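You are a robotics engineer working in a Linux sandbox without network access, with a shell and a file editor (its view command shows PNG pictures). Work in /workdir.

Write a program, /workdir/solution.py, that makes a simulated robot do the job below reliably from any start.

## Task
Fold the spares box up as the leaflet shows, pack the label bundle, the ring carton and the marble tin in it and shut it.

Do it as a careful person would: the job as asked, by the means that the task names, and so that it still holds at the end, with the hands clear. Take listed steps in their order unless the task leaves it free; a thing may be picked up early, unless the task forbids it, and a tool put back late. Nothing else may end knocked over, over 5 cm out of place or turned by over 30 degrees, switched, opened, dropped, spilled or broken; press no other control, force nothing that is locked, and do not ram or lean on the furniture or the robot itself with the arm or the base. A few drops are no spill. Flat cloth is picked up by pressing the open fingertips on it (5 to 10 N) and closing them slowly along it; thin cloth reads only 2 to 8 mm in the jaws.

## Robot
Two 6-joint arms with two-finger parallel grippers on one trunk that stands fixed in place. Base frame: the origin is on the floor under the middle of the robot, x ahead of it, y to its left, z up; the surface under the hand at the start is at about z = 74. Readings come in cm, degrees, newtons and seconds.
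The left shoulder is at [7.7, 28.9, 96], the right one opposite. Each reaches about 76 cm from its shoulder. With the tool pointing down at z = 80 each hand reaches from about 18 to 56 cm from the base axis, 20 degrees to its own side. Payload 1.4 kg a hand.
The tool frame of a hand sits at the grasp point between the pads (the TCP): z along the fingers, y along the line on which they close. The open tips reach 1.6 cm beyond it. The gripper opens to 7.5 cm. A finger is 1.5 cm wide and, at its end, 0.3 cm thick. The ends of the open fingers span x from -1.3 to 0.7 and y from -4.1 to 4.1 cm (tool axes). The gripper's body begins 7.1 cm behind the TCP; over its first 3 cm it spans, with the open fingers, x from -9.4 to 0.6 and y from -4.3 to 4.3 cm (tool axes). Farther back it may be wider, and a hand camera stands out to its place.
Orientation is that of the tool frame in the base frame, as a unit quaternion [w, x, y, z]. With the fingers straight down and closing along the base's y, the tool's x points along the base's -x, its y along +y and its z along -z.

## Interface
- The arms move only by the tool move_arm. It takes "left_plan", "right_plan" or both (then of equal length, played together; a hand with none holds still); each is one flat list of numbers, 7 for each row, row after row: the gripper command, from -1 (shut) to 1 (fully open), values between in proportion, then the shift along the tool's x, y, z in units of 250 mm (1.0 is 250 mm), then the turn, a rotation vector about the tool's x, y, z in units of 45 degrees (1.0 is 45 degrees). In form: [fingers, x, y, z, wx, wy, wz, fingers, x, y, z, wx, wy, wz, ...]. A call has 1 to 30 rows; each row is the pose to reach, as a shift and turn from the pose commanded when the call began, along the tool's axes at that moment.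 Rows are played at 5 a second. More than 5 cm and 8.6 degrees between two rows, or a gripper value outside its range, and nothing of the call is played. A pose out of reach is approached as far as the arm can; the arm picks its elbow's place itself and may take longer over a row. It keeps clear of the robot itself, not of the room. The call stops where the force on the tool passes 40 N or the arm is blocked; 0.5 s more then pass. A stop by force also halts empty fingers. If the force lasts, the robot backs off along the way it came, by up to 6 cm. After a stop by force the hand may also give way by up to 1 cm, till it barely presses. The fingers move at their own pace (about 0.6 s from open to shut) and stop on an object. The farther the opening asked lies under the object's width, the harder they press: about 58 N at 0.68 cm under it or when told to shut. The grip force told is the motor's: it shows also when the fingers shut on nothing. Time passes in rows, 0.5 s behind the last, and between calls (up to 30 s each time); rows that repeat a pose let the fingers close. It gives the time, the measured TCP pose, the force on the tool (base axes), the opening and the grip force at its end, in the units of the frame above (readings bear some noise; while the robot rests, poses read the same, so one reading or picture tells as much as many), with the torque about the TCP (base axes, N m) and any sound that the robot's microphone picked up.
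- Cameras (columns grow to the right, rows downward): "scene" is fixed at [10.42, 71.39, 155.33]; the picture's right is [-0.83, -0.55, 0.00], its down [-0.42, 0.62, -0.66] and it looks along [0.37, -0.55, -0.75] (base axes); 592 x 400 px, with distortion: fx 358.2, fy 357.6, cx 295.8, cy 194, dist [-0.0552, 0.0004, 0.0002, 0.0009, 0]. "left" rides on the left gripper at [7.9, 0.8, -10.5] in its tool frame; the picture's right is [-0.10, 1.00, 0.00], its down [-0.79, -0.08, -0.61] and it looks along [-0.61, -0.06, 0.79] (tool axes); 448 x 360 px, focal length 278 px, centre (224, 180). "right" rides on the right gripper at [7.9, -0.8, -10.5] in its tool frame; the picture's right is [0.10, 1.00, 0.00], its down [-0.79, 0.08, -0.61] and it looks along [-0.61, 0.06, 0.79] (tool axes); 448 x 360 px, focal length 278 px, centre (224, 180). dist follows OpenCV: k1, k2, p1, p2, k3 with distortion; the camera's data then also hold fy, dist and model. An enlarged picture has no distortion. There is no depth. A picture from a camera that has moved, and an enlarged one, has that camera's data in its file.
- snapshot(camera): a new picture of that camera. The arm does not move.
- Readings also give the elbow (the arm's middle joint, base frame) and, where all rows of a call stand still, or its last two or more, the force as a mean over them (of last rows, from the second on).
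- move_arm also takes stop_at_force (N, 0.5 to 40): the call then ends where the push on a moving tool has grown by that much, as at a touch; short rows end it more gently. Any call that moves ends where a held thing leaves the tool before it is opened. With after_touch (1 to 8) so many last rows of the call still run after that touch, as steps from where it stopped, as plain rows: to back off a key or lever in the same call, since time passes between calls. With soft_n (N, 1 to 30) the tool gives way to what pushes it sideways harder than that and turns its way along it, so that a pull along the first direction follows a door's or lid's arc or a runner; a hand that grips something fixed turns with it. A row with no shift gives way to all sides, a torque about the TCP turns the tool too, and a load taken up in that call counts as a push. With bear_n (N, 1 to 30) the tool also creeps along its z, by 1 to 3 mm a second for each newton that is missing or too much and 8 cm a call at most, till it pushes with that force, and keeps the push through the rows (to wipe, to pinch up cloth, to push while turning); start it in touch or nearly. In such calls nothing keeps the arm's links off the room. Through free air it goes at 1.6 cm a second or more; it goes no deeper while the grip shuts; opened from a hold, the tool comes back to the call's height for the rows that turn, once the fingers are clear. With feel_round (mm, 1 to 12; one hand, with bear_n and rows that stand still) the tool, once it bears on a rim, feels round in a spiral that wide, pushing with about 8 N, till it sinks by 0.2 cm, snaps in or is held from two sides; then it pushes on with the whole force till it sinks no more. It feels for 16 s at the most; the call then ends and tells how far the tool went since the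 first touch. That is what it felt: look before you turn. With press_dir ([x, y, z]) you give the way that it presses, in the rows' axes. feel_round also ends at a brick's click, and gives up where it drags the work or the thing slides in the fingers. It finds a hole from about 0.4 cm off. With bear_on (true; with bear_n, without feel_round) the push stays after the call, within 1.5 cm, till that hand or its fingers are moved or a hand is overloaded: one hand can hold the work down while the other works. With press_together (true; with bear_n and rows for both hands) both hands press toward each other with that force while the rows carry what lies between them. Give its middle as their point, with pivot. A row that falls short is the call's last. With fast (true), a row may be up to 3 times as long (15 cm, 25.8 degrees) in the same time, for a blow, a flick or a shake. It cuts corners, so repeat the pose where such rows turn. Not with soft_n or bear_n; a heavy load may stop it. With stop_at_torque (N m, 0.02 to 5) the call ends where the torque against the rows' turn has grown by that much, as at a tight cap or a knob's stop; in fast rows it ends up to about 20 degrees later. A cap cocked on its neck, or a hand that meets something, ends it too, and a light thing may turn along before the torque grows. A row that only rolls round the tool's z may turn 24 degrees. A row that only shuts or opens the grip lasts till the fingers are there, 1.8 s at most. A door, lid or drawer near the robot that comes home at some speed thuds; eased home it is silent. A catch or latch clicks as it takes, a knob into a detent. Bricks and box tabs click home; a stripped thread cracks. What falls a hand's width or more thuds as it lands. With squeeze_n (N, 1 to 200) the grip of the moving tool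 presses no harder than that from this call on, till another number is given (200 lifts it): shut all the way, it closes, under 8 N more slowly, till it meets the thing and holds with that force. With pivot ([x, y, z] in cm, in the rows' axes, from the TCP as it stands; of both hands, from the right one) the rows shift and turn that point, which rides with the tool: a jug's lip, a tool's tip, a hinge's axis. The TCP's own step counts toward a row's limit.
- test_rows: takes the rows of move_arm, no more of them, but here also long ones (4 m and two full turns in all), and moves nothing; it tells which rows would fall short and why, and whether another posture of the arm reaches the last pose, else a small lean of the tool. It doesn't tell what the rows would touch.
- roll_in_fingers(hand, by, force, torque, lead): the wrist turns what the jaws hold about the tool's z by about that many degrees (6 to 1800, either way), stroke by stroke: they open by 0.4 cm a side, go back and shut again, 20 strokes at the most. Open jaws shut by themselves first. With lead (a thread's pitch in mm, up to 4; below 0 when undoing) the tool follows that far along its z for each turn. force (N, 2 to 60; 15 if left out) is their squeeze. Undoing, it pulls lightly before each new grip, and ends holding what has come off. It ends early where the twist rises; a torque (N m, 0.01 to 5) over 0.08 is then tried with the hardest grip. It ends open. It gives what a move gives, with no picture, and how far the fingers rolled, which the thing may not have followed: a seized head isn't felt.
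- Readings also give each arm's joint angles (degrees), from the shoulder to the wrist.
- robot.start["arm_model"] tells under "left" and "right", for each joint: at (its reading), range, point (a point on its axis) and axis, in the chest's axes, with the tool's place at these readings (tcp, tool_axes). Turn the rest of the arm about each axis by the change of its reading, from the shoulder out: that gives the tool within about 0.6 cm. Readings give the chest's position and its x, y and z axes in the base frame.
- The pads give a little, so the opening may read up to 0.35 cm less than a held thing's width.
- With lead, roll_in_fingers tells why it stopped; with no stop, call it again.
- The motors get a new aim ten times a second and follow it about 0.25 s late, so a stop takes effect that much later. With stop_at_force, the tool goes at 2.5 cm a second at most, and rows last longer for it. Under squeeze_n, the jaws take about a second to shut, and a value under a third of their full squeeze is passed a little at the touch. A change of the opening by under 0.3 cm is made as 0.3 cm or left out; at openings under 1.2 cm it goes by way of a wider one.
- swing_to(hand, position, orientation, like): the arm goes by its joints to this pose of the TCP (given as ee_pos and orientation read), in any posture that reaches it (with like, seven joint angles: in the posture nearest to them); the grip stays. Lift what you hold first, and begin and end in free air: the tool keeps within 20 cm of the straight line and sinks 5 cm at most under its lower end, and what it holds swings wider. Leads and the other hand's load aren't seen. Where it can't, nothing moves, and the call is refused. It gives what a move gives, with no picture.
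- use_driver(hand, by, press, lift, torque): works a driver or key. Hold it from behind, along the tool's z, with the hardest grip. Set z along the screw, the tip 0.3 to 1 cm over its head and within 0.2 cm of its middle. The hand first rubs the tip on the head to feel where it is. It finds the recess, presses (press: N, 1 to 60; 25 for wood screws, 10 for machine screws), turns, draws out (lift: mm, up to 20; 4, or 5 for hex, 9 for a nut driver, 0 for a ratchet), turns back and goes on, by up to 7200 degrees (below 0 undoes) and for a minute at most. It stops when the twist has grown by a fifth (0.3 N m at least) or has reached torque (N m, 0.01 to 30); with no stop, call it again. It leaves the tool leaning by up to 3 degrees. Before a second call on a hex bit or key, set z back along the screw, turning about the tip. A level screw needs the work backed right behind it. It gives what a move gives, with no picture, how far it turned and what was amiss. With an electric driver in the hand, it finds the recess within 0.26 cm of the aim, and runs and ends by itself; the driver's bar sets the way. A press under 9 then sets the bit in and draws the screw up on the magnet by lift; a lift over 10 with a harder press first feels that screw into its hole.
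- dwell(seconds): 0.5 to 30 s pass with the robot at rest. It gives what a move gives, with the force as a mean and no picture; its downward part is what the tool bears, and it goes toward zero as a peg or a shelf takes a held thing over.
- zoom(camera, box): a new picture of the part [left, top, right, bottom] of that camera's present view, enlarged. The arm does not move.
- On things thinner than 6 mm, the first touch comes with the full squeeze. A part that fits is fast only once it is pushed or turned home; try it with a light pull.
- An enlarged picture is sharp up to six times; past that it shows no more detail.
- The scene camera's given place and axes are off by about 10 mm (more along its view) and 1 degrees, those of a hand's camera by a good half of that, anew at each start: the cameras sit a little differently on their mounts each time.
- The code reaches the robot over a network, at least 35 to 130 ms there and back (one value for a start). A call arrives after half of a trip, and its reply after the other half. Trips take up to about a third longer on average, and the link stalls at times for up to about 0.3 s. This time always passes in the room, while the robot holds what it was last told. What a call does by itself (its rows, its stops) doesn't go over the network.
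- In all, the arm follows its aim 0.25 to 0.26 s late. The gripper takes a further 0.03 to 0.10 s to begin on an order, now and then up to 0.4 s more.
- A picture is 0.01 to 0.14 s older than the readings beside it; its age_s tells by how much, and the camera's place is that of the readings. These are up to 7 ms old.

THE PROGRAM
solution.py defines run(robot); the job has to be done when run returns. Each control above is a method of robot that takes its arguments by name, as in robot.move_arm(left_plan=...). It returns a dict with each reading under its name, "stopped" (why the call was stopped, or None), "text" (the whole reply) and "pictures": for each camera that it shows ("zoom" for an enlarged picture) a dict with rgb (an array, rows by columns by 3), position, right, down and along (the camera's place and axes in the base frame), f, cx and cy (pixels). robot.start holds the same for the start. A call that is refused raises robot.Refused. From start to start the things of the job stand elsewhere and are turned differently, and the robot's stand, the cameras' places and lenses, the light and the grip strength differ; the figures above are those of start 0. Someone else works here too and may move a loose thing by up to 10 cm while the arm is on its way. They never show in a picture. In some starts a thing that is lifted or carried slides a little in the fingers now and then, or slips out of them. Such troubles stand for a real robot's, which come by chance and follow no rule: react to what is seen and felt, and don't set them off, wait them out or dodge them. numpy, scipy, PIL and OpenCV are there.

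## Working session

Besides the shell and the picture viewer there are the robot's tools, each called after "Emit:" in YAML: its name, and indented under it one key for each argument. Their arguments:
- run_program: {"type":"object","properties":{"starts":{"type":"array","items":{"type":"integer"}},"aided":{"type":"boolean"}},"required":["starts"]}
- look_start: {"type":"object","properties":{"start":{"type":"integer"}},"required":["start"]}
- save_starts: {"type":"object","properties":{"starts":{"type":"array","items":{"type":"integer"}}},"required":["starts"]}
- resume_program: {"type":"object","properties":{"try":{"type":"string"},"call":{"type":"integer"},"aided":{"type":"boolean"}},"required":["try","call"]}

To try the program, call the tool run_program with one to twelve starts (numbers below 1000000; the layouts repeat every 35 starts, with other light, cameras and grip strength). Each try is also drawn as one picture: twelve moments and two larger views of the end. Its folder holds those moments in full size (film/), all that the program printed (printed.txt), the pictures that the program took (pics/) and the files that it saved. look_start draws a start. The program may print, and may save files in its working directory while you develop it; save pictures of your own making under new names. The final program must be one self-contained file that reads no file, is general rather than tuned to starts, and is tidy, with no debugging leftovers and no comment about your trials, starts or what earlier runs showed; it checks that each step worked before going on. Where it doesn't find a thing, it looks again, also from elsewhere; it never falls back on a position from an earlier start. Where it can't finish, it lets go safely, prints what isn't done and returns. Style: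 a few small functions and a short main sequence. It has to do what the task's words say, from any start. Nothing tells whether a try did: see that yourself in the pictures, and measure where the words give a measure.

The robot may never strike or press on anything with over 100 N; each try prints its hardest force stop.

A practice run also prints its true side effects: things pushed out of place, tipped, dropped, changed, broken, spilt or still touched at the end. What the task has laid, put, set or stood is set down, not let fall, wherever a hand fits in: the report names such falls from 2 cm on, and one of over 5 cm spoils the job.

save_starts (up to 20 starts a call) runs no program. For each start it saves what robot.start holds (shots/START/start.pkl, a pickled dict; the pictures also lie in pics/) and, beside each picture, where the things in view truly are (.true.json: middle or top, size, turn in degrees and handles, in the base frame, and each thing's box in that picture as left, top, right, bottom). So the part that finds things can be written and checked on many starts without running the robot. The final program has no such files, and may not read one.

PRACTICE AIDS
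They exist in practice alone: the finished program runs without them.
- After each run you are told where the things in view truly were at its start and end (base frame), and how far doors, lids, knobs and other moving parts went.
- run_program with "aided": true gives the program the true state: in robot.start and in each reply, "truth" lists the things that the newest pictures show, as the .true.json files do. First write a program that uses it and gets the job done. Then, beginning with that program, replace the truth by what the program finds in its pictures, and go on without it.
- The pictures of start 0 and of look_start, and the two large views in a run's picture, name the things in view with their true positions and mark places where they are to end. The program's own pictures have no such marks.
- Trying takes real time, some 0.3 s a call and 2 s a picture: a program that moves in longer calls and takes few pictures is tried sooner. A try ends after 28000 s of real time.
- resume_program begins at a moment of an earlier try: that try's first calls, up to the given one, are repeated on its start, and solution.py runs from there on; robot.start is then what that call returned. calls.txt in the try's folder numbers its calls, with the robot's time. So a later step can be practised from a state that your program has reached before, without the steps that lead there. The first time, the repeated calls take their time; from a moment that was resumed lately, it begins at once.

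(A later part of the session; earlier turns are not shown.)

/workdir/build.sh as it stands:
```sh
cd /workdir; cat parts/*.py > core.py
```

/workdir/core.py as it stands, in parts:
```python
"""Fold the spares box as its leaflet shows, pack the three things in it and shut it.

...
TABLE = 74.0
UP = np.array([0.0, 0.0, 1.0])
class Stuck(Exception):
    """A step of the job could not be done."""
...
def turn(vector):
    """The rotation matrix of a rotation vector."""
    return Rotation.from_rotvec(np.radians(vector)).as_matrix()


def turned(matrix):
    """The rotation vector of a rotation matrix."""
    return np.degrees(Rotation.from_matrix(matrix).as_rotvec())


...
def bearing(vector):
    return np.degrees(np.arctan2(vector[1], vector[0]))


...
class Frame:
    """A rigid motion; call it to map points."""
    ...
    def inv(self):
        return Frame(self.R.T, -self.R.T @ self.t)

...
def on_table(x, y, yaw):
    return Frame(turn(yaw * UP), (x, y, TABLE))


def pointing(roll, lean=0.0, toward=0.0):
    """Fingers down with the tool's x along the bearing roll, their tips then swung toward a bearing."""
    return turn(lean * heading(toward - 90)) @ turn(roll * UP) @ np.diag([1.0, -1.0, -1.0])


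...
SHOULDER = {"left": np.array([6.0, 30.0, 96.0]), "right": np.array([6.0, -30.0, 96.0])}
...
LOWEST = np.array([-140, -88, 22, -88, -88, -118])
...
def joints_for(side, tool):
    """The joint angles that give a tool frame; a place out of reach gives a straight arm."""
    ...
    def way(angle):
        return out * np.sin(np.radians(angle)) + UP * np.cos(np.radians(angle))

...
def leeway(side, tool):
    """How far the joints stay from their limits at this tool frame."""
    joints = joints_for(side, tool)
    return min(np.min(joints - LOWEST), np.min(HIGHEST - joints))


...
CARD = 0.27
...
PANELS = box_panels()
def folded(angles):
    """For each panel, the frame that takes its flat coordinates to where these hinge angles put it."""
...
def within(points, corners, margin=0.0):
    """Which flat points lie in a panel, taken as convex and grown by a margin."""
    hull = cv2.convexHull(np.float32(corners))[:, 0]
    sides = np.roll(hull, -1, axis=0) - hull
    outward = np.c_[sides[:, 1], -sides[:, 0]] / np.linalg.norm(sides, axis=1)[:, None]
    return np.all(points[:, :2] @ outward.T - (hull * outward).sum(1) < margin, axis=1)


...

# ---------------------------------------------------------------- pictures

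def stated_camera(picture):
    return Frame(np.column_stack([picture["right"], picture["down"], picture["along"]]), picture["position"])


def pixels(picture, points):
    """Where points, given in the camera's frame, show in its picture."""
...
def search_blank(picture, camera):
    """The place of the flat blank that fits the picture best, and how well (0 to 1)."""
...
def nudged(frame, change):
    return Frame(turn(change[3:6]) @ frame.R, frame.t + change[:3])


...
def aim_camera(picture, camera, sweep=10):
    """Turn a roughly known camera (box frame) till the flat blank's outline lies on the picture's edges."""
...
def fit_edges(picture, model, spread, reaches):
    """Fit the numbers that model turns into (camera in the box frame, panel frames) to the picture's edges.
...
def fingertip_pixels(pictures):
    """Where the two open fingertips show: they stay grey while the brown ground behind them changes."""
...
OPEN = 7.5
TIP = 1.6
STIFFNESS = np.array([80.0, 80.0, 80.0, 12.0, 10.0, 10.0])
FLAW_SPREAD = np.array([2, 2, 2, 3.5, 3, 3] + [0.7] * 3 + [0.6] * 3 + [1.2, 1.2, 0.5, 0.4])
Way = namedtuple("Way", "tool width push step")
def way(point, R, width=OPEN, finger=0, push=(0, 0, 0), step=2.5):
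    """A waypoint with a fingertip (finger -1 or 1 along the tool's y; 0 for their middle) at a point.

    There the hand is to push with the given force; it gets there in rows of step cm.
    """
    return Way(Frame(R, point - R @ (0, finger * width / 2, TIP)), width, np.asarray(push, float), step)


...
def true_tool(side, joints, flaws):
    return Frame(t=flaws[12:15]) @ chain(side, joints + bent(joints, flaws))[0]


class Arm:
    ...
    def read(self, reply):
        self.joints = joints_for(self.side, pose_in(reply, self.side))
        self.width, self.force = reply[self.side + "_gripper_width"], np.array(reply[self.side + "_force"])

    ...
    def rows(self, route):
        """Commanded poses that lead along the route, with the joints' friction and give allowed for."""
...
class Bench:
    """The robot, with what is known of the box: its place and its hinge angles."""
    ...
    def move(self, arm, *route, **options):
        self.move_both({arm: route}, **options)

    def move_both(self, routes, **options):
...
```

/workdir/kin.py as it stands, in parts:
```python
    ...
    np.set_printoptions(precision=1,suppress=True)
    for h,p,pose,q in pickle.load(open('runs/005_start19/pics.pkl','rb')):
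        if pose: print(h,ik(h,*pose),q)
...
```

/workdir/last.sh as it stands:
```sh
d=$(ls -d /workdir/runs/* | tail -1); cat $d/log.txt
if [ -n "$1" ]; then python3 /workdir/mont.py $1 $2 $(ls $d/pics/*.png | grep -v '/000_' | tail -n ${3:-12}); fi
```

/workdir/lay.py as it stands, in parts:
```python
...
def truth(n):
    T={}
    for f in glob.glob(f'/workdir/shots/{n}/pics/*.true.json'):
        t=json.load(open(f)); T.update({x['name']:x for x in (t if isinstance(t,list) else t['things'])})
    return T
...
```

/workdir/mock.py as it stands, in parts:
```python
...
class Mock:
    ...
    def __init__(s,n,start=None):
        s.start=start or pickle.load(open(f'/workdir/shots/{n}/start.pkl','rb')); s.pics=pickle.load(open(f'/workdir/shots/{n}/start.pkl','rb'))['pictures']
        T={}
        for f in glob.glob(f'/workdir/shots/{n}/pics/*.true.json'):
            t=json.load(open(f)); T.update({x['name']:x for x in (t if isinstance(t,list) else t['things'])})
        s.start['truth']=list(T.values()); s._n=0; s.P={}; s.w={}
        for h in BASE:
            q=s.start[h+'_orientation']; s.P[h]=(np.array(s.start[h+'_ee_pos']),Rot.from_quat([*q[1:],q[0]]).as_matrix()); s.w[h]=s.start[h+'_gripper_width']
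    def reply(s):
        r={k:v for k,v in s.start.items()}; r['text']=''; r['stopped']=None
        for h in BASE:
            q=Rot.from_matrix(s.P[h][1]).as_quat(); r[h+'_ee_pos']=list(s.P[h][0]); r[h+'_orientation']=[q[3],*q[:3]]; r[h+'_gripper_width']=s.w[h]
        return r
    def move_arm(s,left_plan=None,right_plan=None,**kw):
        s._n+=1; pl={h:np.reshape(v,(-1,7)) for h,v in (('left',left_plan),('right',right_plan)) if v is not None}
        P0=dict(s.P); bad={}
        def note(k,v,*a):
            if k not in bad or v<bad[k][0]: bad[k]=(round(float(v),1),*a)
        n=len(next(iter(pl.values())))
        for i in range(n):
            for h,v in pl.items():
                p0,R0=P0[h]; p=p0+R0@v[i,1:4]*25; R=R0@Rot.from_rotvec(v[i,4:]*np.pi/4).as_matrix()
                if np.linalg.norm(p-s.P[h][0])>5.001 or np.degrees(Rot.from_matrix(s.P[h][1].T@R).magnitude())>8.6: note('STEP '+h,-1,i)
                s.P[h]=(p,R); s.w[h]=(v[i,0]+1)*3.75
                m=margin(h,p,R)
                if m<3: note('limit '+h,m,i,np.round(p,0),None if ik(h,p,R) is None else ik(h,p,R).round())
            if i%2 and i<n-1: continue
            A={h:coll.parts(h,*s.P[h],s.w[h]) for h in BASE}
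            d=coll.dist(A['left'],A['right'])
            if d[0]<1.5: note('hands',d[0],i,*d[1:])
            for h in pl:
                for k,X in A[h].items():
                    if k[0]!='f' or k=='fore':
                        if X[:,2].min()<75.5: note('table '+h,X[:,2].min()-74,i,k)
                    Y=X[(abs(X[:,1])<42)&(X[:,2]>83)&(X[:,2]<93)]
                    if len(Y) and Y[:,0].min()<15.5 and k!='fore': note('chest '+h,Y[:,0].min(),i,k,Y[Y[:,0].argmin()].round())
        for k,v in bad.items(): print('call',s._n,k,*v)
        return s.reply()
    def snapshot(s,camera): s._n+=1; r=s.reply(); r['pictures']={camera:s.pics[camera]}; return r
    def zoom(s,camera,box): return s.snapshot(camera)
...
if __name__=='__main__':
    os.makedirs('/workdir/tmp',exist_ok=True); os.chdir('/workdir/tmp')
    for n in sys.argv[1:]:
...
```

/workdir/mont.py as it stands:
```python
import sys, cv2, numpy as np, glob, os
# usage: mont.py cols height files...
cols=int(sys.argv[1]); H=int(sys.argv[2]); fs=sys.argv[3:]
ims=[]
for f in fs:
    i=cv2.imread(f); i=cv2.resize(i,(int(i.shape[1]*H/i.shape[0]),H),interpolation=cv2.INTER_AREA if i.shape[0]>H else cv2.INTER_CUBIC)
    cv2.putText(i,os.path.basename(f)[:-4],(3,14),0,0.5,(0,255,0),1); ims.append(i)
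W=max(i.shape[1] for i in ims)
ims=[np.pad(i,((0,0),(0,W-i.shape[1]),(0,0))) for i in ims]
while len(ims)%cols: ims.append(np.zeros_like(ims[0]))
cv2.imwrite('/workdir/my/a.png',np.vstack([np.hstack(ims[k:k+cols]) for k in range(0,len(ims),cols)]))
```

```bash
cd /workdir; cat > parts/4_cal.py <<'EOF'
# ---------------------------------------------------------------- finding the blank and gauging the arms

FINGERTIPS = np.array([[0.55, -3.97, 1.4], [0.55, 3.97, 1.4]])
PARKED = {"left": (30, 34, 92), "right": (30, -24, 92)}
GAUGE_VIEWS = {
    "left": [(50, 22, 81, 165, 30, -100), (33, 32, 81, 140, 35, 110), (31, 35, 84, 100, 25, -40), (31, 7, 84, 85, 30, -70),
             (32, -2, 84, 125, 25, 40), (30, 15, 81, 200, 35, -140), (35, 18, 81, 245, 25, 60), (44, 35, 87, 270, 15, 110)],
    "right": [(49, -16, 88, 245, 25, 100), (42, 1, 82, 295, 25, 130), (30, -5, 80, 320, 35, 110), (29, -8, 83, 275, 25, 70),
              (36, -13, 83, 225, 25, 60), (34, 2, 82, 240, 30, 0), (40, 14, 80, 220, 30, 100), (31, 9, 85, 155, 10, 40)],
}


def park(bench, *arms):
    """Take the hands up and then back to their own sides."""
    routes = {}
    for arm in arms:
        tool, place = arm.goal.tool, np.array(PARKED[arm.side])
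        routes[arm] = [way(np.r_[tool(0, 0, TIP)[:2], max(tool.t[2], 86)], tool.R, arm.goal.width),
                       way(place, pointing(bearing(place - SHOULDER[arm.side]) + 180), step=3)]
    bench.move_both(routes)


def sight(bench, arm, picture, sweep):
    """Where the picture of the flat blank puts the arm's camera in the box frame, and how firmly; None if unclear."""
    rough, frames = aim_camera(picture, bench.box.inv @ arm.camera, sweep), folded({})
    x, information, matched = fit_edges(picture, lambda x: (nudged(rough, x), frames), [2] * 3 + [4] * 3, (14, 8, 5, 3, 3))
    if len(matched) < 60:
        return None
    doubt = np.linalg.inv(information + 1e-3 * np.eye(6)) + np.diag([0.08] * 3 + [0.15] * 3) ** 2
    return arm.joints, nudged(rough, x), np.linalg.cholesky(np.linalg.inv(doubt)).T


def solve_flaws(bench, arm, sights, pictures, box_spread):
    """Fit the arm's flaws and the box's place to these sights; gives the number of sights that agree."""
    tips = fingertip_pixels(pictures) if len(pictures) > 5 else None
    spread = np.r_[FLAW_SPREAD, box_spread * np.array([1, 1, 2])]

    def box_at(x):
        return on_table(*(bench.box.t[:2] + x[16:18]), bench.box.yaw + x[18])

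    def misses(x):
        mount, parts = nudged(arm.mount, x[6:12]), []
        for joints, seen, weight in sights:
            camera = box_at(x).inv @ true_tool(arm.side, joints, x) @ mount
            parts.append(weight @ np.r_[camera.t - seen.t, turned(camera.R @ seen.R.T)])
        if tips is not None:
            parts.append(1.5 * (pixels(pictures[0], mount.inv(FINGERTIPS)) - tips).ravel())
        return np.concatenate(parts + [x / spread])

    x = np.r_[arm.flaws, 0, 0, 0]
    for loss in ("soft_l1", "cauchy"):
        x = least_squares(misses, x, loss=loss, f_scale=1.5, x_scale=spread, ftol=1e-3).x
    agreeing = np.sum(np.abs(misses(x)[:6 * len(sights)]).reshape(-1, 6).max(1) < 4)
    arm.flaws, bench.box = x[:16], box_at(x)
    arm.goal = arm.goal._replace(tool=arm.tool)
    return agreeing


def gauge(bench, arm, box_spread):
    """Look at the flat blank from many sides to learn where the hand truly is."""
    sights, pictures = [], []
    for view in GAUGE_VIEWS[arm.side]:
        bench.move(arm, way(np.array(view[:3]), pointing(*view[3:])))
        pictures.append(bench.picture(arm.side))
        seen = sight(bench, arm, pictures[-1], 10 if len(sights) < 3 else 5)
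        if seen:
            sights.append(seen)
            agreeing = solve_flaws(bench, arm, sights, pictures, box_spread)
    if len(sights) < 5 or agreeing < 5:
        raise Stuck(f"the {arm.side} hand's camera doesn't make out the blank")


def reaching(arm, point, roll, least=0, toward=None, margin=22):
    """An orientation with the least lean at which the arm reaches the point in comfort."""
    toward = bearing(point - SHOULDER[arm.side]) if toward is None else toward
    for lean in range(least, 50, 3):
        R = pointing(roll, lean, toward)
        if joints_for(arm.side, Frame(t=-arm.flaws[12:15]) @ way(point, R).tool)[2] > LOWEST[2] + margin:
            break
    return R


def view_blank(bench):
    """Look down on the flat blank with the left hand; tells whether it lies about where expected."""
    arm, point = bench.left, bench.box(-3, 5, 17)
    point[0] = max(point[0], 31)
    bench.move(arm, way(point, reaching(arm, point, bench.box.yaw + 180)))
    picture = bench.picture("left")
    seen = sight(bench, arm, picture, 10)
    return seen is not None and solve_flaws(bench, arm, [seen], [picture], 2.5) == 1


def find_blank(bench):
    pictures = bench.robot.start["pictures"]
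    for attempt in range(3):
        guesses = [search_blank(picture, stated_camera(picture)) for picture in pictures.values()]
        for bench.box, score in sorted(guesses, key=lambda guess: -guess[1]):
            if score > 0.3 and abs(bench.box.yaw) < 70 and view_blank(bench):
                return
        bench.move(bench.left, way(np.array([34 + 5 * attempt, 26 - 12 * attempt, 96]), pointing(180)))
        pictures = {camera: bench.picture(camera) for camera in ("scene", "left")}
    raise Stuck("the box's blank wasn't found")


def slide(bench, arm, spot, target, roll=180, press=7):
    """Slide the card to a new place under two fingertips that press on a spot of it (box frame)."""
    places = [bench.box.toward(target, share) for share in (0, 0.25, 0.5, 0.75, 1)]
    R = max((box.R.T @ reaching(arm, box(*spot, 0), box.yaw + roll, 0, box.yaw + roll + 180) for box in places),
            key=lambda R: R[2, 2])
    start, down = bench.box, np.array([0, 0, -press])
    bench.move(arm, way(start(*spot, 4), start.R @ R), way(start(*spot, -0.3), start.R @ R, push=down, step=0.8))
    level, shift = arm.tip()[2] - TABLE, target(*spot, 0) - start(*spot, 0)
    push = down + 0.35 * press * shift / max(np.linalg.norm(shift), 0.5)
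    bench.move(arm, way(start(*spot, level), start.R @ R, push=push),
               *[way(box(*spot, level), box.R @ R, push=push, step=1) for box in places[1:]],
               *[way(target(*spot, level), target.R @ R, push=push)] * 2)
    here = arm.tool
    bench.move(arm, Way(here, OPEN, down / 2, 1), Way(Frame(t=4 * UP) @ here, OPEN, np.zeros(3), 1.5))
    bench.box = target


def lay_out(bench, target):
    """Bring the flat blank to where both hands can work on it."""
    for _ in range(4):
        if np.linalg.norm((bench.box.t - target.t) * (1, 0.6, 0)) < 0.8 and abs(bench.box.yaw - target.yaw) < 3:
            return
        slide(bench, bench.left, (0, 5), target)
        if not view_blank(bench):
            raise Stuck("the blank was lost from sight")


EOF
cat > parts/5_fold.py <<'EOF'
# ---------------------------------------------------------------- folding

def hinge_frame(bench, name, along):
    """A frame on the table under a flat panel's hinge: x away from the panel, y along the hinge."""
    panel = PANELS[name]
    axis = np.array([*panel.axis, 0.0])
    return bench.box @ Frame(np.column_stack([np.cross(axis, UP), axis, UP]), (*panel.hinge, 0) + along * axis)


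def hold_down(bench, arm, spot, roll, force, width=5.0):
    """Press the card to the table at a spot (box frame) with both fingertips, and stay so."""
    point, roll = bench.box(*spot, CARD), bench.box.yaw + roll
    R = reaching(arm, point, roll, 0, roll + 180)
    bench.move(arm, way(point + 9 * UP, R, width), way(point + 2 * UP, R, width), way(point, R, width, push=-3 * UP, step=0.7),
               *[way(point, R, width, push=-force * UP * share) for share in (0.5, 0.75, 1, 1)])


def let_go(bench, arm, height=9):
    """Ease the push and take the hand straight up."""
    here, goal = arm.tool, arm.goal
    bench.move(arm, *[Way(here, goal.width, goal.push * share, 1) for share in (0.6, 0.3, 0)],
               Way(Frame(t=height * UP) @ here, goal.width, np.zeros(3), 1.5))


def lift_edge(bench, arm, hinge, length, roll, grip, stiffness, top=45, lean=8):
    """Catch a flat panel's edge on the pad of the rear finger and swing it up; gives the angle reached."""
    R, finger = hinge.R @ pointing(roll, lean), -np.sign(roll)

    def at(u, z, forward=0, up=0, step=0.5):
        return way(hinge(u, 0, z), R, OPEN, finger, hinge.R @ (forward, 0, up), step)

    def tip():
        return hinge.inv(arm.tip(finger))[::2]

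    bench.move(arm, at(1.5 - length, 9, step=2.5), at(1.5 - length, 4, step=2), at(-1.3 - length, 1.3, step=1),
               *[at(-1.3 - length, 0, 0, -3)] * 2)
    floor, press = (tip()[1], -5) if tip()[1] > -0.5 else (-0.8, 0)
    bench.move(arm, at(0.2 - length, floor, 4, press), *[at(0.2 - length, floor, grip, press)] * 2)
    u, z = tip()
    if abs(u + length) > 1.2:
        return 0
    route = []
    for angle in np.radians(np.arange(0, top + 1, 5)):
        c, s, lift = np.cos(angle), np.sin(angle), stiffness * min(1, 0.3 + 2 * angle) / length
        route.append(at(u + length * (1 - c), z + length * s, grip * c * c + lift * s, lift * c - grip * c * s))
    bench.move(arm, *route, route[-1])
    forward, up = tip() - (u + length, z)
    return np.degrees(np.arctan2(up, -forward)) if np.hypot(forward, up) > length - 1 else 0


def press_over(bench, arm, hinge, length, roll, start, end, stiffness, seconds, width=3.0, lean=8):
    """With the rear finger behind a raised panel, fold it on to the angle end, hold it, and let it spring back."""
    R, finger, radius = hinge.R @ pointing(roll, lean), -np.sign(roll), length - 1.3

    def at(angle, share=1.0, step=0.7):
        c, s, done = np.cos(np.radians(angle)), np.sin(np.radians(angle)), np.clip((angle - start) / (85 - start), 0, 1)
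        point = (-radius * c - 0.2 * s, 0, CARD / 2 + radius * s - 0.2 * c)
        edge = (-length * c, 0, length * s + tip[2] - length * np.sin(np.radians(start)))
        return way(hinge(done * np.array(point) + (1 - done) * np.array(edge)), R, OPEN + done * (width - OPEN), finger,
                   hinge.R @ (s, 0, c) * share * stiffness / radius, step)

    tip = hinge.inv(arm.tip(finger))
    bench.move(arm, *map(at, np.linspace(start + 5, end, 12)), at(end))
    bench.wait(seconds)
    bench.move(arm, *[at(angle, 0.5 * (angle - 85) / (end - 85), 1) for angle in np.linspace(end, 85, 6)])
    let_go(bench, arm)


def fold_side(bench, s):
    hinge = hinge_frame(bench, ("side", s), -2 * s)
    hold_down(bench, bench.right, (-1.5 * s, -6), 270, 18)
    angle = lift_edge(bench, bench.left, hinge, 5.3, 90, 7, 14)
    if angle < 25:
        let_go(bench, bench.left)
    else:
        press_over(bench, bench.left, hinge, 5.3, 90, angle, 152, 16, 4)
    let_go(bench, bench.right)


EOF
cat > dev.py <<'EOF'
import sys,pickle,numpy as np,cv2,traceback,time
import core; from core import *
np.set_printoptions(precision=2,suppress=True,linewidth=200)
_log=open('log.txt','w')
def log(*a): print(*a,file=_log,flush=True)
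def fm(v): return ','.join('%.1f'%x for x in v)
class D: truth={}; verbose=True; last=None; n0=0
def short(n): return ''.join(w[0] for w in n.split())+('d' if n=='lid' else '')
def tru(r):
    T={t['name'].replace('spares box ',''):t for t in r.get('truth',[])}
    if T: D.now=T; D.truth.update(T)
def angs():
    x=D.now.get('spares box'); s=f"[{fm(x['centre'][:2])} {x['yaw']:g}{' T%g'%x['tilt'] if x['tilt'] else ''}] " if x else ''
    ch=[]
    for n,t in D.now.items():
        if 'now' in t and abs(t['now']-D.shown.get(n,0))>0.9: ch.append(short(n)+'=%.0f'%t['now']); D.shown[n]=t['now']
    if s==D.shown.get(0): s=''
    elif s: D.shown[0]=s
    return s+' '.join(ch)
D.shown={}; D.now={}
_take=Bench.take; _mb=Bench.move_both; _pic=Bench.picture; _wait=Bench.wait
def take(b,r): tru(r); D.last=r; return _take(b,r)
def mb(b,routes,**k):
    try: _mb(b,routes,**k)
    except Stuck as e: log('STUCK',str(e)[:200],[l[-160:] for l in D.last['text'].split('\n') if 'short' in l]); raise
    if D.verbose and b.box is not None:
        log(D.n0+b.robot._n,sys._getframe(2 if sys._getframe(1).f_code.co_name=='move' else 1).f_code.co_name[:9],*[f"{a.side[0]} {fm(b.box.inv(a.tip()))} e{fm(b.box.R.T@(a.tip()-a.goal.tool(0,0,TIP)))} F{','.join('%.0f'%v for v in b.box.R.T@a.force)} w{a.width:.1f}" for a in routes],angs())
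def pic(b,c):
    r=b.robot.snapshot(camera=c); tru(r); p=r['pictures'][c]
    D.pics.append(dict(cam=c,pic=p,camera=getattr(b,c).camera if c!='scene' else None,box=b.box,angles=dict(b.angles),truth=dict(D.now),n=D.n0+b.robot._n,hands={a.side:(a.tool,a.width) for a in (b.left,b.right)})); return p
def wait(b,s):
    r=_wait(b,s)
    if D.verbose: log('wait',angs())
    return r
D.pics=[]
Bench.take=take; Bench.move_both=mb; Bench.picture=pic; Bench.wait=wait
def see(b,tag='',c=(0,0,3),r=20):
    p=D.scene; Y=stated_camera(p).inv(b.box(*c)); u,v=pixels(p,Y); w=p['f']*r/Y[2]
    x=b.robot.zoom(camera='scene',box=[int(max(0,u-w)),int(max(0,v-w*.67)),int(min(592,u+w)),int(min(400,v+w*.67))]); tru(x)
    log('see',tag,angs())
def state(tag=''): log(tag,{short(n):round(t['now']) for n,t in D.truth.items() if abs(t.get('now',0))>.9})
def save(b,tag):
    r=b.robot; b.robot=None; n=D.n0+r._n; pickle.dump((b,D.scene,n,D.truth),open(f'ck_{tag}.pkl','wb')); b.robot=r; log('CK',tag,n)
def load(robot,path):
    b,D.scene,n,D.truth=pickle.load(open('/workdir/'+path,'rb')); b.robot=robot; D.n0=n-robot._n; b.take(robot.start); return b
def fresh(robot):
    D.scene=robot.start['pictures']['scene']; tru(robot.start); return Bench(robot)
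def truebox(b):
    t=D.truth['spares box']; return on_table(*t['centre'][:2],t['yaw'])
def guard(f):
    def run(robot):
        try: f(robot)
        except Exception: log(traceback.format_exc()[-900:])
        pickle.dump(D.pics,open('pics.pkl','wb'))
    return run
EOF
cat > solution.py <<'EOF'
import sys; sys.path.insert(0,'/workdir')
from dev import *
@guard
def run(robot):
    b=fresh(robot); D.verbose=False
    if hasattr(robot,'P'): b.box=truebox(b); b.box=on_table(36,15,0)
    else:
        find_blank(b); log('found',fm(b.box.t),b.box.yaw,angs(),b.left.flaws)
        park(b,b.right); D.verbose=True
        lay_out(b,on_table(36,15,0)); log('laid',fm(b.box.t),b.box.yaw,angs())
        gauge(b,b.left,2.5); park(b,b.left); log(fm(b.box.t),b.box.yaw,b.left.flaws); gauge(b,b.right,.01); log(b.right.flaws); park(b,b.right)
    save(b,'cal'); D.verbose=True; see(b)
    for s in (1,-1):
        fold_side(b,s); see(b)
    state(); save(b,'sides')
EOF
sh build.sh; python3 mock.py 17; cat tmp/log.txt | tail -5
```

```text
call 2 hands 0.0 8 fm body
call 2 table right 0.4 22 body
call 3 hands 0.2 0 fm wrist
call 5 hands 0.2 2 fp body
call 6 table right -4.8 8 body
call 8 hands 0.1 8 fp body
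call 8 table right 0.2 14 body
call 9 hands 0.0 12 body fore
call 10 chest left 13.4 4 wrist [13. 16. 92.]
call 11 chest left 14.5 0 wrist [14. 16. 93.]
call 11 hands 0.1 5 fp body
call 12 hands 0.0 0 fp body
call 13 hands 0.0 0 fp wrist
call 13 table right -4.6 8 body
start 17 calls 14
12 let_go l -6.3,0.0,10.7 e0.5,0.0,0.8 F0,0,-0 w7.5 
13 let_go r -1.1,-9.5,3.0 e0.4,0.5,1.6 F1,1,-0 w5.0 
see  
 {}
CK sides 14
```

```bash
cd /workdir; python3 - <<'EOF'
s=open('solution.py').read()
s=s.replace("b.box=truebox(b); b.box=on_table(36,15,0)","mockup(b)")
open('solution.py','w').write(s)
open('dev.py','a').write('''def mockup(b):
    import os
    b.box=on_table(float(os.environ.get('XC',36)),float(os.environ.get('YC',15)),0); park(b,b.left,b.right)
    if not os.environ.get('FF'): core.STIFFNESS[:]=1e9
''')
EOF
sed -i "s/if m<3: note/if m<2: note/" mock.py; for y in 11 15 19; do YC=$y python3 mock.py 17; done; FF=1 python3 mock.py 17;  cat tmp/log.txt
```

```text
call 4 hands 0.1 8 cam wrist
call 7 hands 0.4 13 fp body
call 9 hands 0.1 0 fp body
call 13 hands 1.1 2 fp body
call 14 hands 0.0 16 body wrist
call 15 chest left 13.9 6 wrist [14. 13. 92.]
call 16 chest left 14.7 0 wrist [15. 12. 92.]
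call 17 hands 1.3 10 body wrist
call 18 hands 0.1 13 fp body
call 20 hands 0.0 0 fp body
call 21 hands 0.9 8 body fore
call 22 hands 0.6 2 body fore
start 17 calls 23
call 4 hands 0.2 6 cam wrist
call 7 hands 0.3 13 fp body
call 9 hands 0.1 0 fp body
call 13 hands 0.4 2 fp body
call 14 hands 0.0 4 cam wrist
call 15 chest left 13.5 2 wrist [14. 16. 93.]
call 16 chest left 14.4 0 wrist [14. 16. 92.]
call 17 chest left 15.4 0 wrist [15. 16. 91.]
call 17 hands 1.2 10 fp body
call 18 hands 0.1 12 fp body
call 20 hands 0.1 0 fp fp
call 21 hands 1.1 4 body wrist
call 22 hands 1.3 2 body fore
start 17 calls 23
call 7 hands 0.1 13 fp body
call 9 hands 0.2 0 fp body
call 13 hands 0.3 2 fp fm
call 14 hands 0.0 2 cam wrist
call 15 chest left 13.1 6 wrist [13. 19. 92.]
call 16 chest left 14.0 0 wrist [14. 19. 93.]
call 17 chest left 15.4 0 wrist [15. 19. 92.]
call 17 hands 0.8 10 fp body
call 18 hands 0.0 8 fp fp
call 20 hands 0.1 0 fp body
start 17 calls 23
call 3 table right 0.4 23 body
call 6 hands 0.2 2 fp body
call 7 table right -4.8 8 body
call 9 hands 0.1 8 fp body
call 9 table right 0.2 14 body
call 10 hands 0.0 12 body fore
call 11 chest left 13.4 4 wrist [13. 16. 92.]
call 12 chest left 14.5 0 wrist [14. 16. 93.]
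call 12 hands 0.1 5 fp body
call 13 hands 0.0 0 fp body
call 14 hands 0.0 0 fp wrist
call 14 table right -4.6 8 body
start 17 calls 15
CK cal 1
see  [37.7,15.2 -9] 
3 hold_down r -4.8,-9.1,-7.1 e-3.3,-3.1,-7.4 F1,1,-0 w5.0 
4 lift_edge l 11.8,2.5,-1.8 e-1.2,0.5,-2.3 F0,0,-0 w7.5 
5 lift_edge l 6.5,1.7,0.1 e-5.0,-0.3,0.4 F0,0,-0 w7.5 
6 let_go l 6.7,1.2,10.5 e0.2,-0.5,1.4 F0,0,-0 w7.5 
7 let_go r -4.8,-8.3,3.4 e0.0,0.8,1.5 F1,1,-0 w5.0 
see  
9 hold_down r -1.5,-10.0,-7.5 e-3.0,-4.0,-7.8 F1,1,-0 w5.0 
11 lift_edge l -13.7,2.6,-0.1 e-0.7,0.6,-0.6 F0,0,-0 w7.5 
12 lift_edge l -6.8,-0.0,0.9 e4.7,-2.0,1.2 F0,0,-0 w7.5 
13 let_go l -6.3,0.0,10.7 e0.5,0.0,0.8 F0,0,-0 w7.5 
14 let_go r -1.1,-9.5,3.0 e0.4,0.5,1.6 F1,1,-0 w5.0 
see  
 {}
CK sides 15
```

```bash
cd /workdir; cat > plan.py <<'EOF'
import os,sys,pickle,itertools; os.chdir('/workdir/tmp'); sys.path.insert(0,'/workdir')
import core,coll,mock; from core import *
from scipy.spatial import cKDTree
core.STIFFNESS[:]=1e9
np.set_printoptions(precision=1,suppress=True,linewidth=200)
class Rec(mock.Mock):
    def move_arm(s,left_plan=None,right_plan=None,**k):
        for h,v in (('left',left_plan),('right',right_plan)):
            if v is None: continue
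            p0,R0=s.P[h]
            for r in np.reshape(v,(-1,7)): s.P[h]=(p0+R0@r[1:4]*25,R0@turn(r[4:]*45)); s.w[h]=(r[0]+1)*3.75; s.rows.append((h,*s.P[h],s.w[h]))
        return s.reply()
def cloud(h,p,R,w): return np.vstack(list(coll.parts(h,p,R,w).values()))
def chest(h,p,R,w):
    X=np.vstack([v for k,v in coll.parts(h,p,R,w).items() if k!='fore']); Y=X[(X[:,2]>83)&(X[:,2]<92.5)]; return Y[:,0].min() if len(Y) else 99
def sweep(op,box,zmax=8):
    r=Rec(13); r.rows=[]; b=Bench(r); b.box=box; op(b); k=next(i for i,x in enumerate(r.rows) if (x[1]+TIP*x[2][:,2])[2]<TABLE+zmax); rows=r.rows[k:]
    X=np.vstack([cloud(*x) for x in rows[::2]]); X=np.unique((X/.5).round(),axis=0)*.5
    return cKDTree(X),min(leeway(x[0],Frame(x[2],x[1])) for x in rows),min(chest(*x) for x in rows),b
def card(angles,box):
    F=folded(angles); P=[]
    for n,p in PANELS.items():
        c=np.array(p.corners); g=np.stack(np.meshgrid(np.arange(c[:,0].min(),c[:,0].max(),.5),np.arange(c[:,1].min(),c[:,1].max(),.5),[CARD/2]),-1).reshape(-1,3); P.append(F[n](g[within(g,p.corners,.01)]))
    P=np.vstack(P); return box(P[P[:,2]>.6])
def best_hold(op,side,xs,ys,rolls,cost,angles,boxes,widths=(5,),n=4,cap=3):
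    S=[sweep(op,B) for B in boxes]; print('leeway',[round(s[1]) for s in S],'chest',[round(s[2],1) for s in S]); out=[]
    K=[cKDTree(np.vstack([card(a,B) for a in angles]+[np.zeros((1,3))])) for B in boxes]
    for x,y,roll,w in itertools.product(xs,ys,rolls,widths):
        d=[];L=[]
        for (t,_,_,b),B,k in zip(S,boxes,K):
            arm=getattr(b,side); p=B(x,y,CARD); R=reaching(arm,p,roll+B.yaw,0,roll+B.yaw+180); T=way(p,R,w).tool; L.append(round(np.degrees(np.arccos(-R[2,2]))))
            if leeway(side,T)<8 or L[-1]>40: break
            X=cloud(side,T.t,T.R,w)[::3]
            if k.query(X,distance_upper_bound=1)[0].min()<.9 or chest(side,T.t,T.R,w)<16: break
            d.append(min(9,t.query(X,distance_upper_bound=9)[0].min()))
        else: out.append((round(min(min(d),cap)-cost(x,y,roll,w,L),2),round(min(d),1),(x,y),roll,w,L))
    for o in sorted(out,reverse=True)[:n]: print('  ',o)
EOF
cat > t7.py <<'EOF'
from plan import *
boxes=[on_table(36.5,y,0) for y in (11,18)]
def op(side,s,yp,roll,lean2):
    def f(b):
        arm=getattr(b,side); H=hinge_frame(b,('side',s),-s*yp); lift_edge(b,arm,H,5.3,roll,7,14); press_over(b,arm,H,5.3,roll,45,152,16,4,3,lean2)
    return f
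for s,side,hold,roll,yps,rolls in ((1,'left','right',90,(-3,3),(210,240,270,300)),(-1,'left','right',90,(-5,5),(210,240,270,300)),(-1,'right','left',-90,(-6,-2),(60,90,120,150,180,210,240))):
  for yp in yps:
    print(s,side,yp,end=' ')
    best_hold(op(side,s,yp,roll,18),hold,range(-4,9,2),range(-14,15,2),rolls,lambda x,y,r,w,L:.15*abs(y-yp)+.01*max(L),[{('side',-s):90}],boxes,n=3)
EOF
time python3 t7.py
```

```text
1 left -3 leeway [1, 1] chest [np.float64(40.2), np.float64(40.2)]/workdir/plan.py:31: RuntimeWarning: invalid value encountered in arccos
  arm=getattr(b,side); p=B(x,y,CARD); R=reaching(arm,p,roll+B.yaw,0,roll+B.yaw+180); T=way(p,R,w).tool; L.append(round(np.degrees(np.arccos(-R[2,2]))))
Traceback (most recent call last):
  File "/workdir/t7.py", line 10, in <module>
    best_hold(op(side,s,yp,roll,18),hold,range(-4,9,2),range(-14,15,2),rolls,lambda x,y,r,w,L:.15*abs(y-yp)+.01*max(L),[{('side',-s):90}],boxes,n=3)
    ~~~~~~~~~^^^^^^^^^^^^^^^^^^^^^^^^^^^^^^^^^^^^^^^^^^^^^^^^^^^^^^^^^^^^^^^^^^^^^^^^^^^^^^^^^^^^^^^^^^^^^^^^^^^^^^^^^^^^^^^^^^^^^^^^^^^^^^^^^^^^^^^
  File "/workdir/plan.py", line 31, in best_hold
    arm=getattr(b,side); p=B(x,y,CARD); R=reaching(arm,p,roll+B.yaw,0,roll+B.yaw+180); T=way(p,R,w).tool; L.append(round(np.degrees(np.arccos(-R[2,2]))))
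                                                                                                                   ~~~~~^^^^^^^^^^^^^^^^^^^^^^^^^^^^^^^^
ValueError: cannot convert float NaN to integer

real	0m1.011s
user	0m1.117s
sys	0m0.071s
```

```bash
cd /workdir; sed -i 's/np.arccos(-R\[2,2\])/np.arccos(min(1,-R[2,2]))/; s/round(s\[2\],1) for/round(float(s[2]),1) for/' plan.py; cat > t8.py <<'EOF'
from plan import *
for yc,yp in ((11,-3),(11,3),(18,0),(18,5)):
  for u,z,w,l in ((-6.6,0,7.5,8),(-3.7,3.7,7.5,8),(0,4,3,8),(0,4,3,18),(3.4,2,3,8),(3.4,2,3,18)):
    b=Bench(Rec(13)); b.box=on_table(36,yc,0); H=hinge_frame(b,('side',1),-yp); print(joints_for('left',way(H(u,0,z),H.R@pointing(90,l),w,-1).tool)[1:4].round(),end='')
  print(yc,yp)
EOF
python3 t8.py
```

```text
[64. 57. 66.][53. 69. 65.][50. 75. 62.][62. 55. 80.][46. 89. 53.][55. 73. 69.]11 -3
[59. 67. 62.][49. 77. 61.][46. 83. 59.][57. 65. 76.][42. 96. 50.][51. 81. 66.]11 3
[57. 71. 60.][47. 81. 60.][44. 86. 57.][55. 69. 74.][40. 99. 49.][49. 84. 64.]18 0
[56. 73. 59.][46. 83. 59.][43. 89. 56.][53. 71. 73.][ 39. 101.  48.][48. 86. 64.]18 5
```

```bash
cd /workdir; python3 - <<'EOF'
s=open('plan.py').read()
s=s.replace("return cKDTree(X),min(leeway(x[0],Frame(x[2],x[1])) for x in rows),","w=min(rows,key=lambda x:leeway(x[0],Frame(x[2],x[1]))); T=Frame(w[2],w[1])\n    if leeway(w[0],T)<5: print(joints_for(w[0],T).round(),box.inv(w[1]),end='')\n    return cKDTree(X),leeway(w[0],T),")
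s=s.replace("b.box=box; op(b);","b.box=box; park(b,b.left,b.right); r.rows=[]; op(b);")
open('plan.py','w').write(s)
EOF
time python3 t7.py
```

```text
1 left -3 [ -21.   62.   37.   87.   -5. -108.] [13.7 -3.6 12.9][ -13.   54.   52.   87.   -2. -101.] [11.2 -2.5 13.1]leeway [1, 1] chest [40.2, 40.2]
   (np.float64(2.35), np.float64(2.6), (-4, -4), 270, 5, [0, 12])
   (np.float64(2.23), np.float64(2.5), (-4, -2), 270, 5, [0, 15])
   (np.float64(2.11), np.float64(2.6), (-4, -6), 270, 5, [0, 6])
1 left 3 [ -14.   55.   51.   87.   -3. -102.] [11.5  3.4 13.1][ -5.  51.  58.  87.  -0. -94.] [10.3  3.8 13.2]leeway [1, 1] chest [40.2, 40.2]
   (np.float64(2.29), np.float64(2.7), (-4, 4), 270, 5, [12, 27])
   (np.float64(2.27), np.float64(2.7), (-4, 2), 270, 5, [9, 24])
   (np.float64(2.14), np.float64(2.9), (-4, 6), 270, 5, [18, 33])
-1 left -5 leeway [41, 35] chest [14.9, 14.3]
   (1.53, np.float64(6.3), (8, -14), 240, 5, [0, 12])
   (np.float64(1.39), np.float64(2.2), (4, -10), 270, 5, [0, 9])
   (np.float64(1.25), np.float64(2.6), (4, -14), 270, 5, [0, 0])
-1 left 5 leeway [29, 18] chest [14.0, 13.3]
   (np.float64(1.29), np.float64(2.1), (4, 2), 270, 5, [21, 36])
   (np.float64(1.02), np.float64(2.1), (4, 0), 270, 5, [18, 33])
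   (np.float64(0.78), np.float64(2.1), (4, -2), 270, 5, [12, 27])
-1 right -6 leeway [30, 17] chest [15.5, 15.8]
   (np.float64(1.03), np.float64(2.8), (2, 6), 150, 5, [0, 0])
   (np.float64(0.97), np.float64(1.0), (2, -6), 240, 5, [0, 0])
   (np.float64(0.83), np.float64(2.9), (2, 8), 150, 5, [0, 0])
-1 right -2 [ 73.  73.  23.  83. -19. -16.] [-10.4  -3.5  10.3]leeway [23, 1] chest [15.7, 16.0]
   (np.float64(1.03), np.float64(2.8), (2, 10), 150, 5, [0, 0])
   (np.float64(0.97), np.float64(1.0), (2, -2), 240, 5, [0, 0])
   (np.float64(0.83), np.float64(2.9), (2, 12), 150, 5, [0, 0])
real	0m31.352s
user	0m30.015s
sys	0m0.120s
```

```bash
cd /workdir; python3 - <<'EOF'
s=open('parts/5_fold.py').read()
a=s.index('def hold_down'); b=s.index('def lift_edge')
s=s[:a]+'''def aside(bench, arm, goal):
    """A waypoint like goal, but on the arm's own side of the box, out of the other hand's way."""
    x, y, z = goal.tool.t
    y = max(y, bench.box.t[1] + 14) if arm.side == "left" else min(y, bench.box.t[1] - 17)
    return Way(Frame(goal.tool.R, (np.clip(x, 30, 44), y, z)), goal.width, np.zeros(3), 3)


def come_in(bench, arm, *route, **options):
    bench.move(arm, aside(bench, arm, route[0]), *route, **options)


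def let_go(bench, arm, height=10, leave=True):
    """Ease the push, take the hand straight up to a height over the table, and then aside."""
    here, goal = arm.tool, arm.goal
    above = Way(Frame(t=max(0, TABLE + height - arm.tip()[2]) * UP) @ here, goal.width, np.zeros(3), 1.5)
    easing = [Way(here, goal.width, goal.push * share, 1) for share in (0.6, 0.3, 0) if goal.push.any()]
    bench.move(arm, *easing, above, *[aside(bench, arm, above)] * leave)


def hold_down(bench, arm, spot, roll, force, width=5.0):
    """Press the card to the table at a spot (box frame) with both fingertips, and stay so."""
    point, roll = bench.box(*spot, CARD), bench.box.yaw + roll
    R = reaching(arm, point, roll, 0, roll + 180)
    come_in(bench, arm, way(point + 9 * UP, R, width), way(point + 2 * UP, R, width), way(point, R, width, push=-3 * UP, step=0.7),
            *[way(point, R, width, push=-force * UP * share) for share in (0.5, 0.75, 1, 1)])


'''+s[b:]
s=s.replace("    bench.move(arm, at(1.5 - length, 9, step=2.5), at(1.5 - length, 4, step=2), at(-1.3 - length, 1.3, step=1),\n               *","    come_in(bench, arm, at(1.5 - length, 9, step=2.5), at(1.5 - length, 4, step=2), at(-1.3 - length, 1.3, step=1),\n            *")
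s=s.replace('''    hinge = hinge_frame(bench, ("side", s), -2 * s)
    hold_down(bench, bench.right, (-1.5 * s, -6), 270, 18)''','''    hinge = hinge_frame(bench, ("side", s), -2 if s > 0 else -5)
    hold_down(bench, bench.right, (-3.5, -4) if s > 0 else (4, -10), 270, 18)''')
s=s.replace("angle, 152, 16, 4)","angle, 152, 16, 4, lean=8 if s > 0 else 18)")
s=s.replace("R, finger, radius = hinge.R @ pointing(roll, lean), -np.sign(roll), length - 1.3","first, finger, radius = Frame(arm.goal.tool.R), -np.sign(roll), length - 1.3")
s=s.replace("        return way(hinge(done","        R = first.toward(Frame(hinge.R @ pointing(roll, lean)), (angle - start) / (end - start)).R\n        return way(hinge(done")
open('parts/5_fold.py','w').write(s)
EOF
sed -i 's/on_table(36,15,0)/on_table(36.5,15,0)/' solution.py; sed -i "s/'XC',36)/'XC',36.5)/" dev.py; sh build.sh; for y in 11 18; do YC=$y python3 mock.py 17; done; cut -c1-30 tmp/log.txt | tr '\n' ';'
```

```text
call 14 hands 0.9 28 fp wrist
call 15 chest left 14.9 11 wrist [15.  7. 91.]
start 17 calls 23
call 7 hands 1.5 13 fp body
call 9 hands 1.1 0 fp body
call 15 chest left 14.3 8 wrist [14. 13. 93.]
call 16 chest left 15.2 0 wrist [15. 12. 92.]
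call 22 limit right 1.2 12 [39.  6. 84.] [ 49.  72.  23.  85.  86. -39.]
start 17 calls 23
CK cal 1;see  [37.7,15.2 -9] ;3 come_in r -3.9,-4.6,-1.5 e-0;4 come_in l 12.3,2.1,-0.9 e-0.;5 lift_edge l 12.0,2.0,0.5 e0.;6 lift_edge l 10.1,1.7,5.2 e-0;7 press_ove l 5.5,1.9,2.9 e0.3;wait ;9 press_ove l 8.8,2.1,3.7 e-0.;10 let_go l 7.3,14.4,10.5 e0.1;11 let_go r -3.8,-16.5,10.6 e0;see  ;13 come_in r 3.5,-10.5,-1.5 e-;15 come_in l -13.3,-4.4,0.0 e-;16 lift_edge l -11.2,-5.5,-0.3;17 lift_edge l -9.2,-5.3,4.2 e;18 press_ove l -5.4,-4.3,2.1 e;wait ;20 press_ove l -9.9,-4.8,4.5 e;21 let_go l -6.1,13.8,9.9 e0.1;22 let_go r 3.7,-16.6,10.9 e0.;see  ; {};CK sides 23;
```

Emit:
run_program:
  starts: [17]
  aided: true

```text
start 17: the program ran to its end; ended at 45 s after 14 calls; force stops 0; side effects: none; picture: runs/032_start17/film.png
truly, at the start (base frame, cm): spares box middle [37.7, 15.2, 74.1], turned -9.0 degrees; label bundle middle [38.2, -11.5, 74.9], turned -142.0 degrees; spares box inside top [37.8, 15.3, 74.3], turned -9.0 degrees; ring carton middle [27.7, -28.0, 75.0], turned -120.0 degrees; marble tin middle [27.5, -10.7, 75.0], turned -42.0 degrees; spares box back wall middle [39.4, 25.6, 74.1], turned to 0.0 degrees (shut 90.0, open 0.0); spares box left side middle [25.1, 17.2, 74.1], turned to 0.0 degrees (shut 90.0, open 0.0); spares box front wall middle [36.1, 4.7, 74.1], turned to -0.0 degrees (shut 90.0, open 0.0); spares box left back ear middle [26.7, 27.5, 74.1], turned to 0.0 degrees (shut 90.0, open 0.0); spares box wall top middle [35.6, 1.8, 74.1], turned to -0.0 degrees (shut 90.0, open 0.0); spares box right side middle [50.4, 13.2, 74.1], turned to 0.0 degrees (shut 90.0, open 0.0); spares box left front ear middle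 [23.4, 6.8, 74.1], turned to -0.0 degrees (shut 90.0, open 0.0); spares box inner wall middle [35.1, -1.1, 74.1], turned to 0.0 degrees (shut 90.0, open 0.0); spares box right back ear middle [52.0, 23.6, 74.1], turned to 0.0 degrees (shut 90.0, open 0.0); spares box right front ear middle [48.7, 2.8, 74.1], turned to -0.0 degrees (shut 90.0, open 0.0); spares box lid middle [40.9, 35.6, 74.1], turned to 0.0 degrees (shut 90.0, open 0.0)
truly, at the end (base frame, cm): spares box middle [37.7, 15.2, 74.2], turned -9.0 degrees; label bundle middle [38.2, -11.5, 74.9], turned -142.0 degrees; spares box inside top [37.8, 15.3, 74.3], turned -9.0 degrees; ring carton middle [27.7, -28.0, 75.0], turned -120.0 degrees; marble tin middle [27.5, -10.7, 75.0], turned -42.0 degrees; spares box front wall middle [36.1, 4.7, 74.1], turned to 0.0 degrees (shut 90.0, open 0.0); spares box wall top middle [35.6, 1.8, 74.1], turned to 0.0 degrees (shut 90.0, open 0.0); spares box inner wall middle [35.1, -1.1, 74.1], turned to 0.0 degrees (shut 90.0, open 0.0); spares box right front ear middle [48.7, 2.8, 74.2], turned to 0.0 degrees (shut 90.0, open 0.0); spares box left side middle [25.1, 17.2, 74.2], turned to 0.0 degrees (shut 90.0, open 0.0); spares box right side middle [50.4, 13.2, 74.1], turned to -0.0 degrees (shut 90.0, open 0.0); spares box left front ear middle [23.4, 6.8, 74.2], turned to 0.0 degrees (shut 90.0, open 0.0); spares box left back ear middle [26.7, 27.5, 74.2], turned to 0.0 degrees (shut 90.0, open 0.0); spares box back wall middle [39.4, 25.6, 74.1], turned to -0.0 degrees (shut 90.0, open 0.0); spares box right back ear middle [52.0, 23.6, 74.2], turned to 0.0 degrees (shut 90.0, open 0.0); spares box left lid wing middle [29.4, 37.7, 74.1], turned to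 0.0 degrees (shut 90.0, open 0.0)
truly, parts that move: spares box back wall turns from 90 (shut) to 0 (open) degrees: 0 at the start, 0 to 0 on the way, -0 at the end; spares box left side turns from 90 (shut) to 0 (open) degrees: 0 at the start, 0 to 0 on the way, 0 at the end; spares box front wall turns from 90 (shut) to 0 (open) degrees: -0 at the start, -0 to -0 on the way, 0 at the end; spares box left back ear turns from 90 (shut) to 0 (open) degrees: 0 at the start, 0 to 0 on the way, 0 at the end; spares box wall top turns from 90 (shut) to 0 (open) degrees: -0 at the start, -0 to -0 on the way, 0 at the end; spares box right side turns from 90 (shut) to 0 (open) degrees: 0 at the start, 0 to 0 on the way, -0 at the end; spares box left front ear turns from 90 (shut) to 0 (open) degrees: -0 at the start, -0 to -0 on the way, 0 at the end; spares box inner wall turns from 90 (shut) to 0 (open) degrees: 0 at the start, 0 to 0 on the way, 0 at the end
```

```bash
cd /workdir; ./last.sh 3 330 3
```

```text
CK cal 2
see  [37.7,15.2 -9] 
4 come_in r -3.6,-3.9,-0.0 e-0.1,0.1,-0.3 F0,-0,1 w5.0 
5 come_in l 12.8,1.9,0.3 e-0.2,-0.1,-0.3 F0,-1,2 w7.5 
6 lift_edge l 11.5,2.1,-0.1 e-0.1,0.1,-0.3 F5,-0,-2 w7.5 
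7 lift_edge l 9.6,2.0,3.5 e-0.3,0.0,-0.2 F5,-1,-1 w7.5 
8 press_ove l 5.1,1.9,2.4 e-0.1,-0.1,-0.0 F3,-0,-1 w3.0 
wait 
10 press_ove l 9.3,2.0,4.1 e0.1,0.0,-0.3 F-5,0,0 w3.0 
11 let_go l 7.3,14.2,10.0 e0.0,0.2,0.0 F3,0,0 w3.0 
12 let_go r -4.0,-17.0,9.8 e-0.3,-0.2,-0.2 F3,3,-0 w5.0 
see  
14 come_in r 3.7,-10.1,0.0 e-0.3,-0.1,-0.2 F-0,-1,0 w5.0 
STUCK a pose was out of reach ['left hand out of reach, approached as far as the arm can: row 30 (row 30: the arm would meet the other arm; short by 2.4 cm and 0.0 degrees)']
 lift_edge
    come_in(bench, arm, at(1.5 - length, 9, step=2.5), at(1.5 - length, 4, step=2), at(-1.3 - length, 1.3, step=1),
    ~~~~~~~^^^^^^^^^^^^^^^^^^^^^^^^^^^^^^^^^^^^^^^^^^^^^^^^^^^^^^^^^^^^^^^^^^^^^^^^^^^^^^^^^^^^^^^^^^^^^^^^^^^^^^^^
            *[at(-1.3 - length, 0, 0, -3)] * 2)
            ^^^^^^^^^^^^^^^^^^^^^^^^^^^^^^^^^^^
  File "/workdir/core.py", line 641, in come_in
    bench.move(arm, aside(bench, arm, route[0]), *route, **options)
    ~~~~~~~~~~^^^^^^^^^^^^^^^^^^^^^^^^^^^^^^^^^^^^^^^^^^^^^^^^^^^^^
  File "/workdir/core.py", line 472, in move
    self.move_both({arm: route}, **options)
    ~~~~~~~~~~~~~~^^^^^^^^^^^^^^^^^^^^^^^^^
  File "/workdir/dev.py", line 24, in mb
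    try: _mb(b,routes,**k)
         ~~~^^^^^^^^^^^^^^
  File "/workdir/core.py", line 484, in move_both
    raise Stuck(reply["stopped"] or "a pose was out of reach")
core.Stuck: a pose was out of reach
```

```bash
cd /workdir; sed -i "s/hasattr(robot,'P')/MOCK/" solution.py; cat >> dev.py <<'EOF'
MOCK=sys.argv[0].endswith('mock.py')
EOF
sed -i 's/if d\[0\]<1.5/if d[0]<2/; s/if X\[:,2\].min()<75.5:/if X[:,2].min()<75.5 and not os.environ.get("FF"):/' mock.py
python3 - <<'EOF'
s=open('parts/5_fold.py').read()
s=s.replace('''    def at(u, z, forward=0, up=0, step=0.5):
        return way(hinge(u, 0, z), R, OPEN, finger''','''    def at(u, z, forward=0, up=0, step=0.5, width=OPEN):
        return way(hinge(u, 0, z), R, width, finger''')
s=s.replace("at(1.5 - length, 9, step=2.5), at(1.5 - length, 4, step=2),","at(2 - length, 8, step=2.5, width=3), at(1 - length, 3.5, step=2, width=5),")
s=s.replace("(-3.5, -4) if s > 0 else (4, -10), 270, 18)","(-3.5, -6) if s > 0 else (5, -11), 270, 18)")
open('parts/5_fold.py','w').write(s)
EOF
sh build.sh; for y in 11 15 18; do YC=$y python3 mock.py 17; done; for y in 11 15 18; do FF=1 YC=$y python3 mock.py 17; done
```

```text
call 9 hands 1.6 0 fp body
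call 15 chest left 14.9 10 wrist [15.  7. 91.]
start 17 calls 23
call 9 hands 1.6 0 fp body
call 15 chest left 14.6 10 wrist [15. 10. 92.]
call 16 chest left 15.4 0 wrist [15. 10. 92.]
start 17 calls 23
call 7 hands 1.7 13 fp body
call 9 hands 1.2 0 fp body
call 15 chest left 14.3 8 wrist [14. 13. 92.]
call 16 chest left 15.2 0 wrist [15. 12. 92.]
call 22 limit right 1.2 12 [40.  6. 85.] [ 48.  71.  23.  84.  86. -41.]
start 17 calls 23
call 6 hands 0.8 4 fp body
call 11 chest left 14.8 10 wrist [15.  7. 91.]
call 12 hands 0.9 4 body wrist
call 13 hands 0.1 4 fp wrist
start 17 calls 15
call 6 hands 0.8 4 fp body
call 7 limit right 1.6 22 [30.  7. 88.] [ 59.  60.  39.  86.  86. -30.]
call 11 chest left 14.5 8 wrist [15. 10. 92.]
call 12 hands 0.8 4 body wrist
call 13 hands 0.1 4 fp wrist
call 14 limit right 1.0 22 [38.  2. 87.] [ 47.  63.  36.  87.  85. -42.]
start 17 calls 15
call 6 hands 1.2 4 fp body
call 11 chest left 14.2 10 wrist [14. 13. 91.]
call 12 chest left 15.3 0 wrist [15. 12. 93.]
call 12 hands 0.5 5 body wrist
call 13 hands 0.1 4 body wrist
call 14 limit right 1.1 23 [37.  3. 86.] [ 48.  65.  33.  87.  83. -40.]
start 17 calls 15
```

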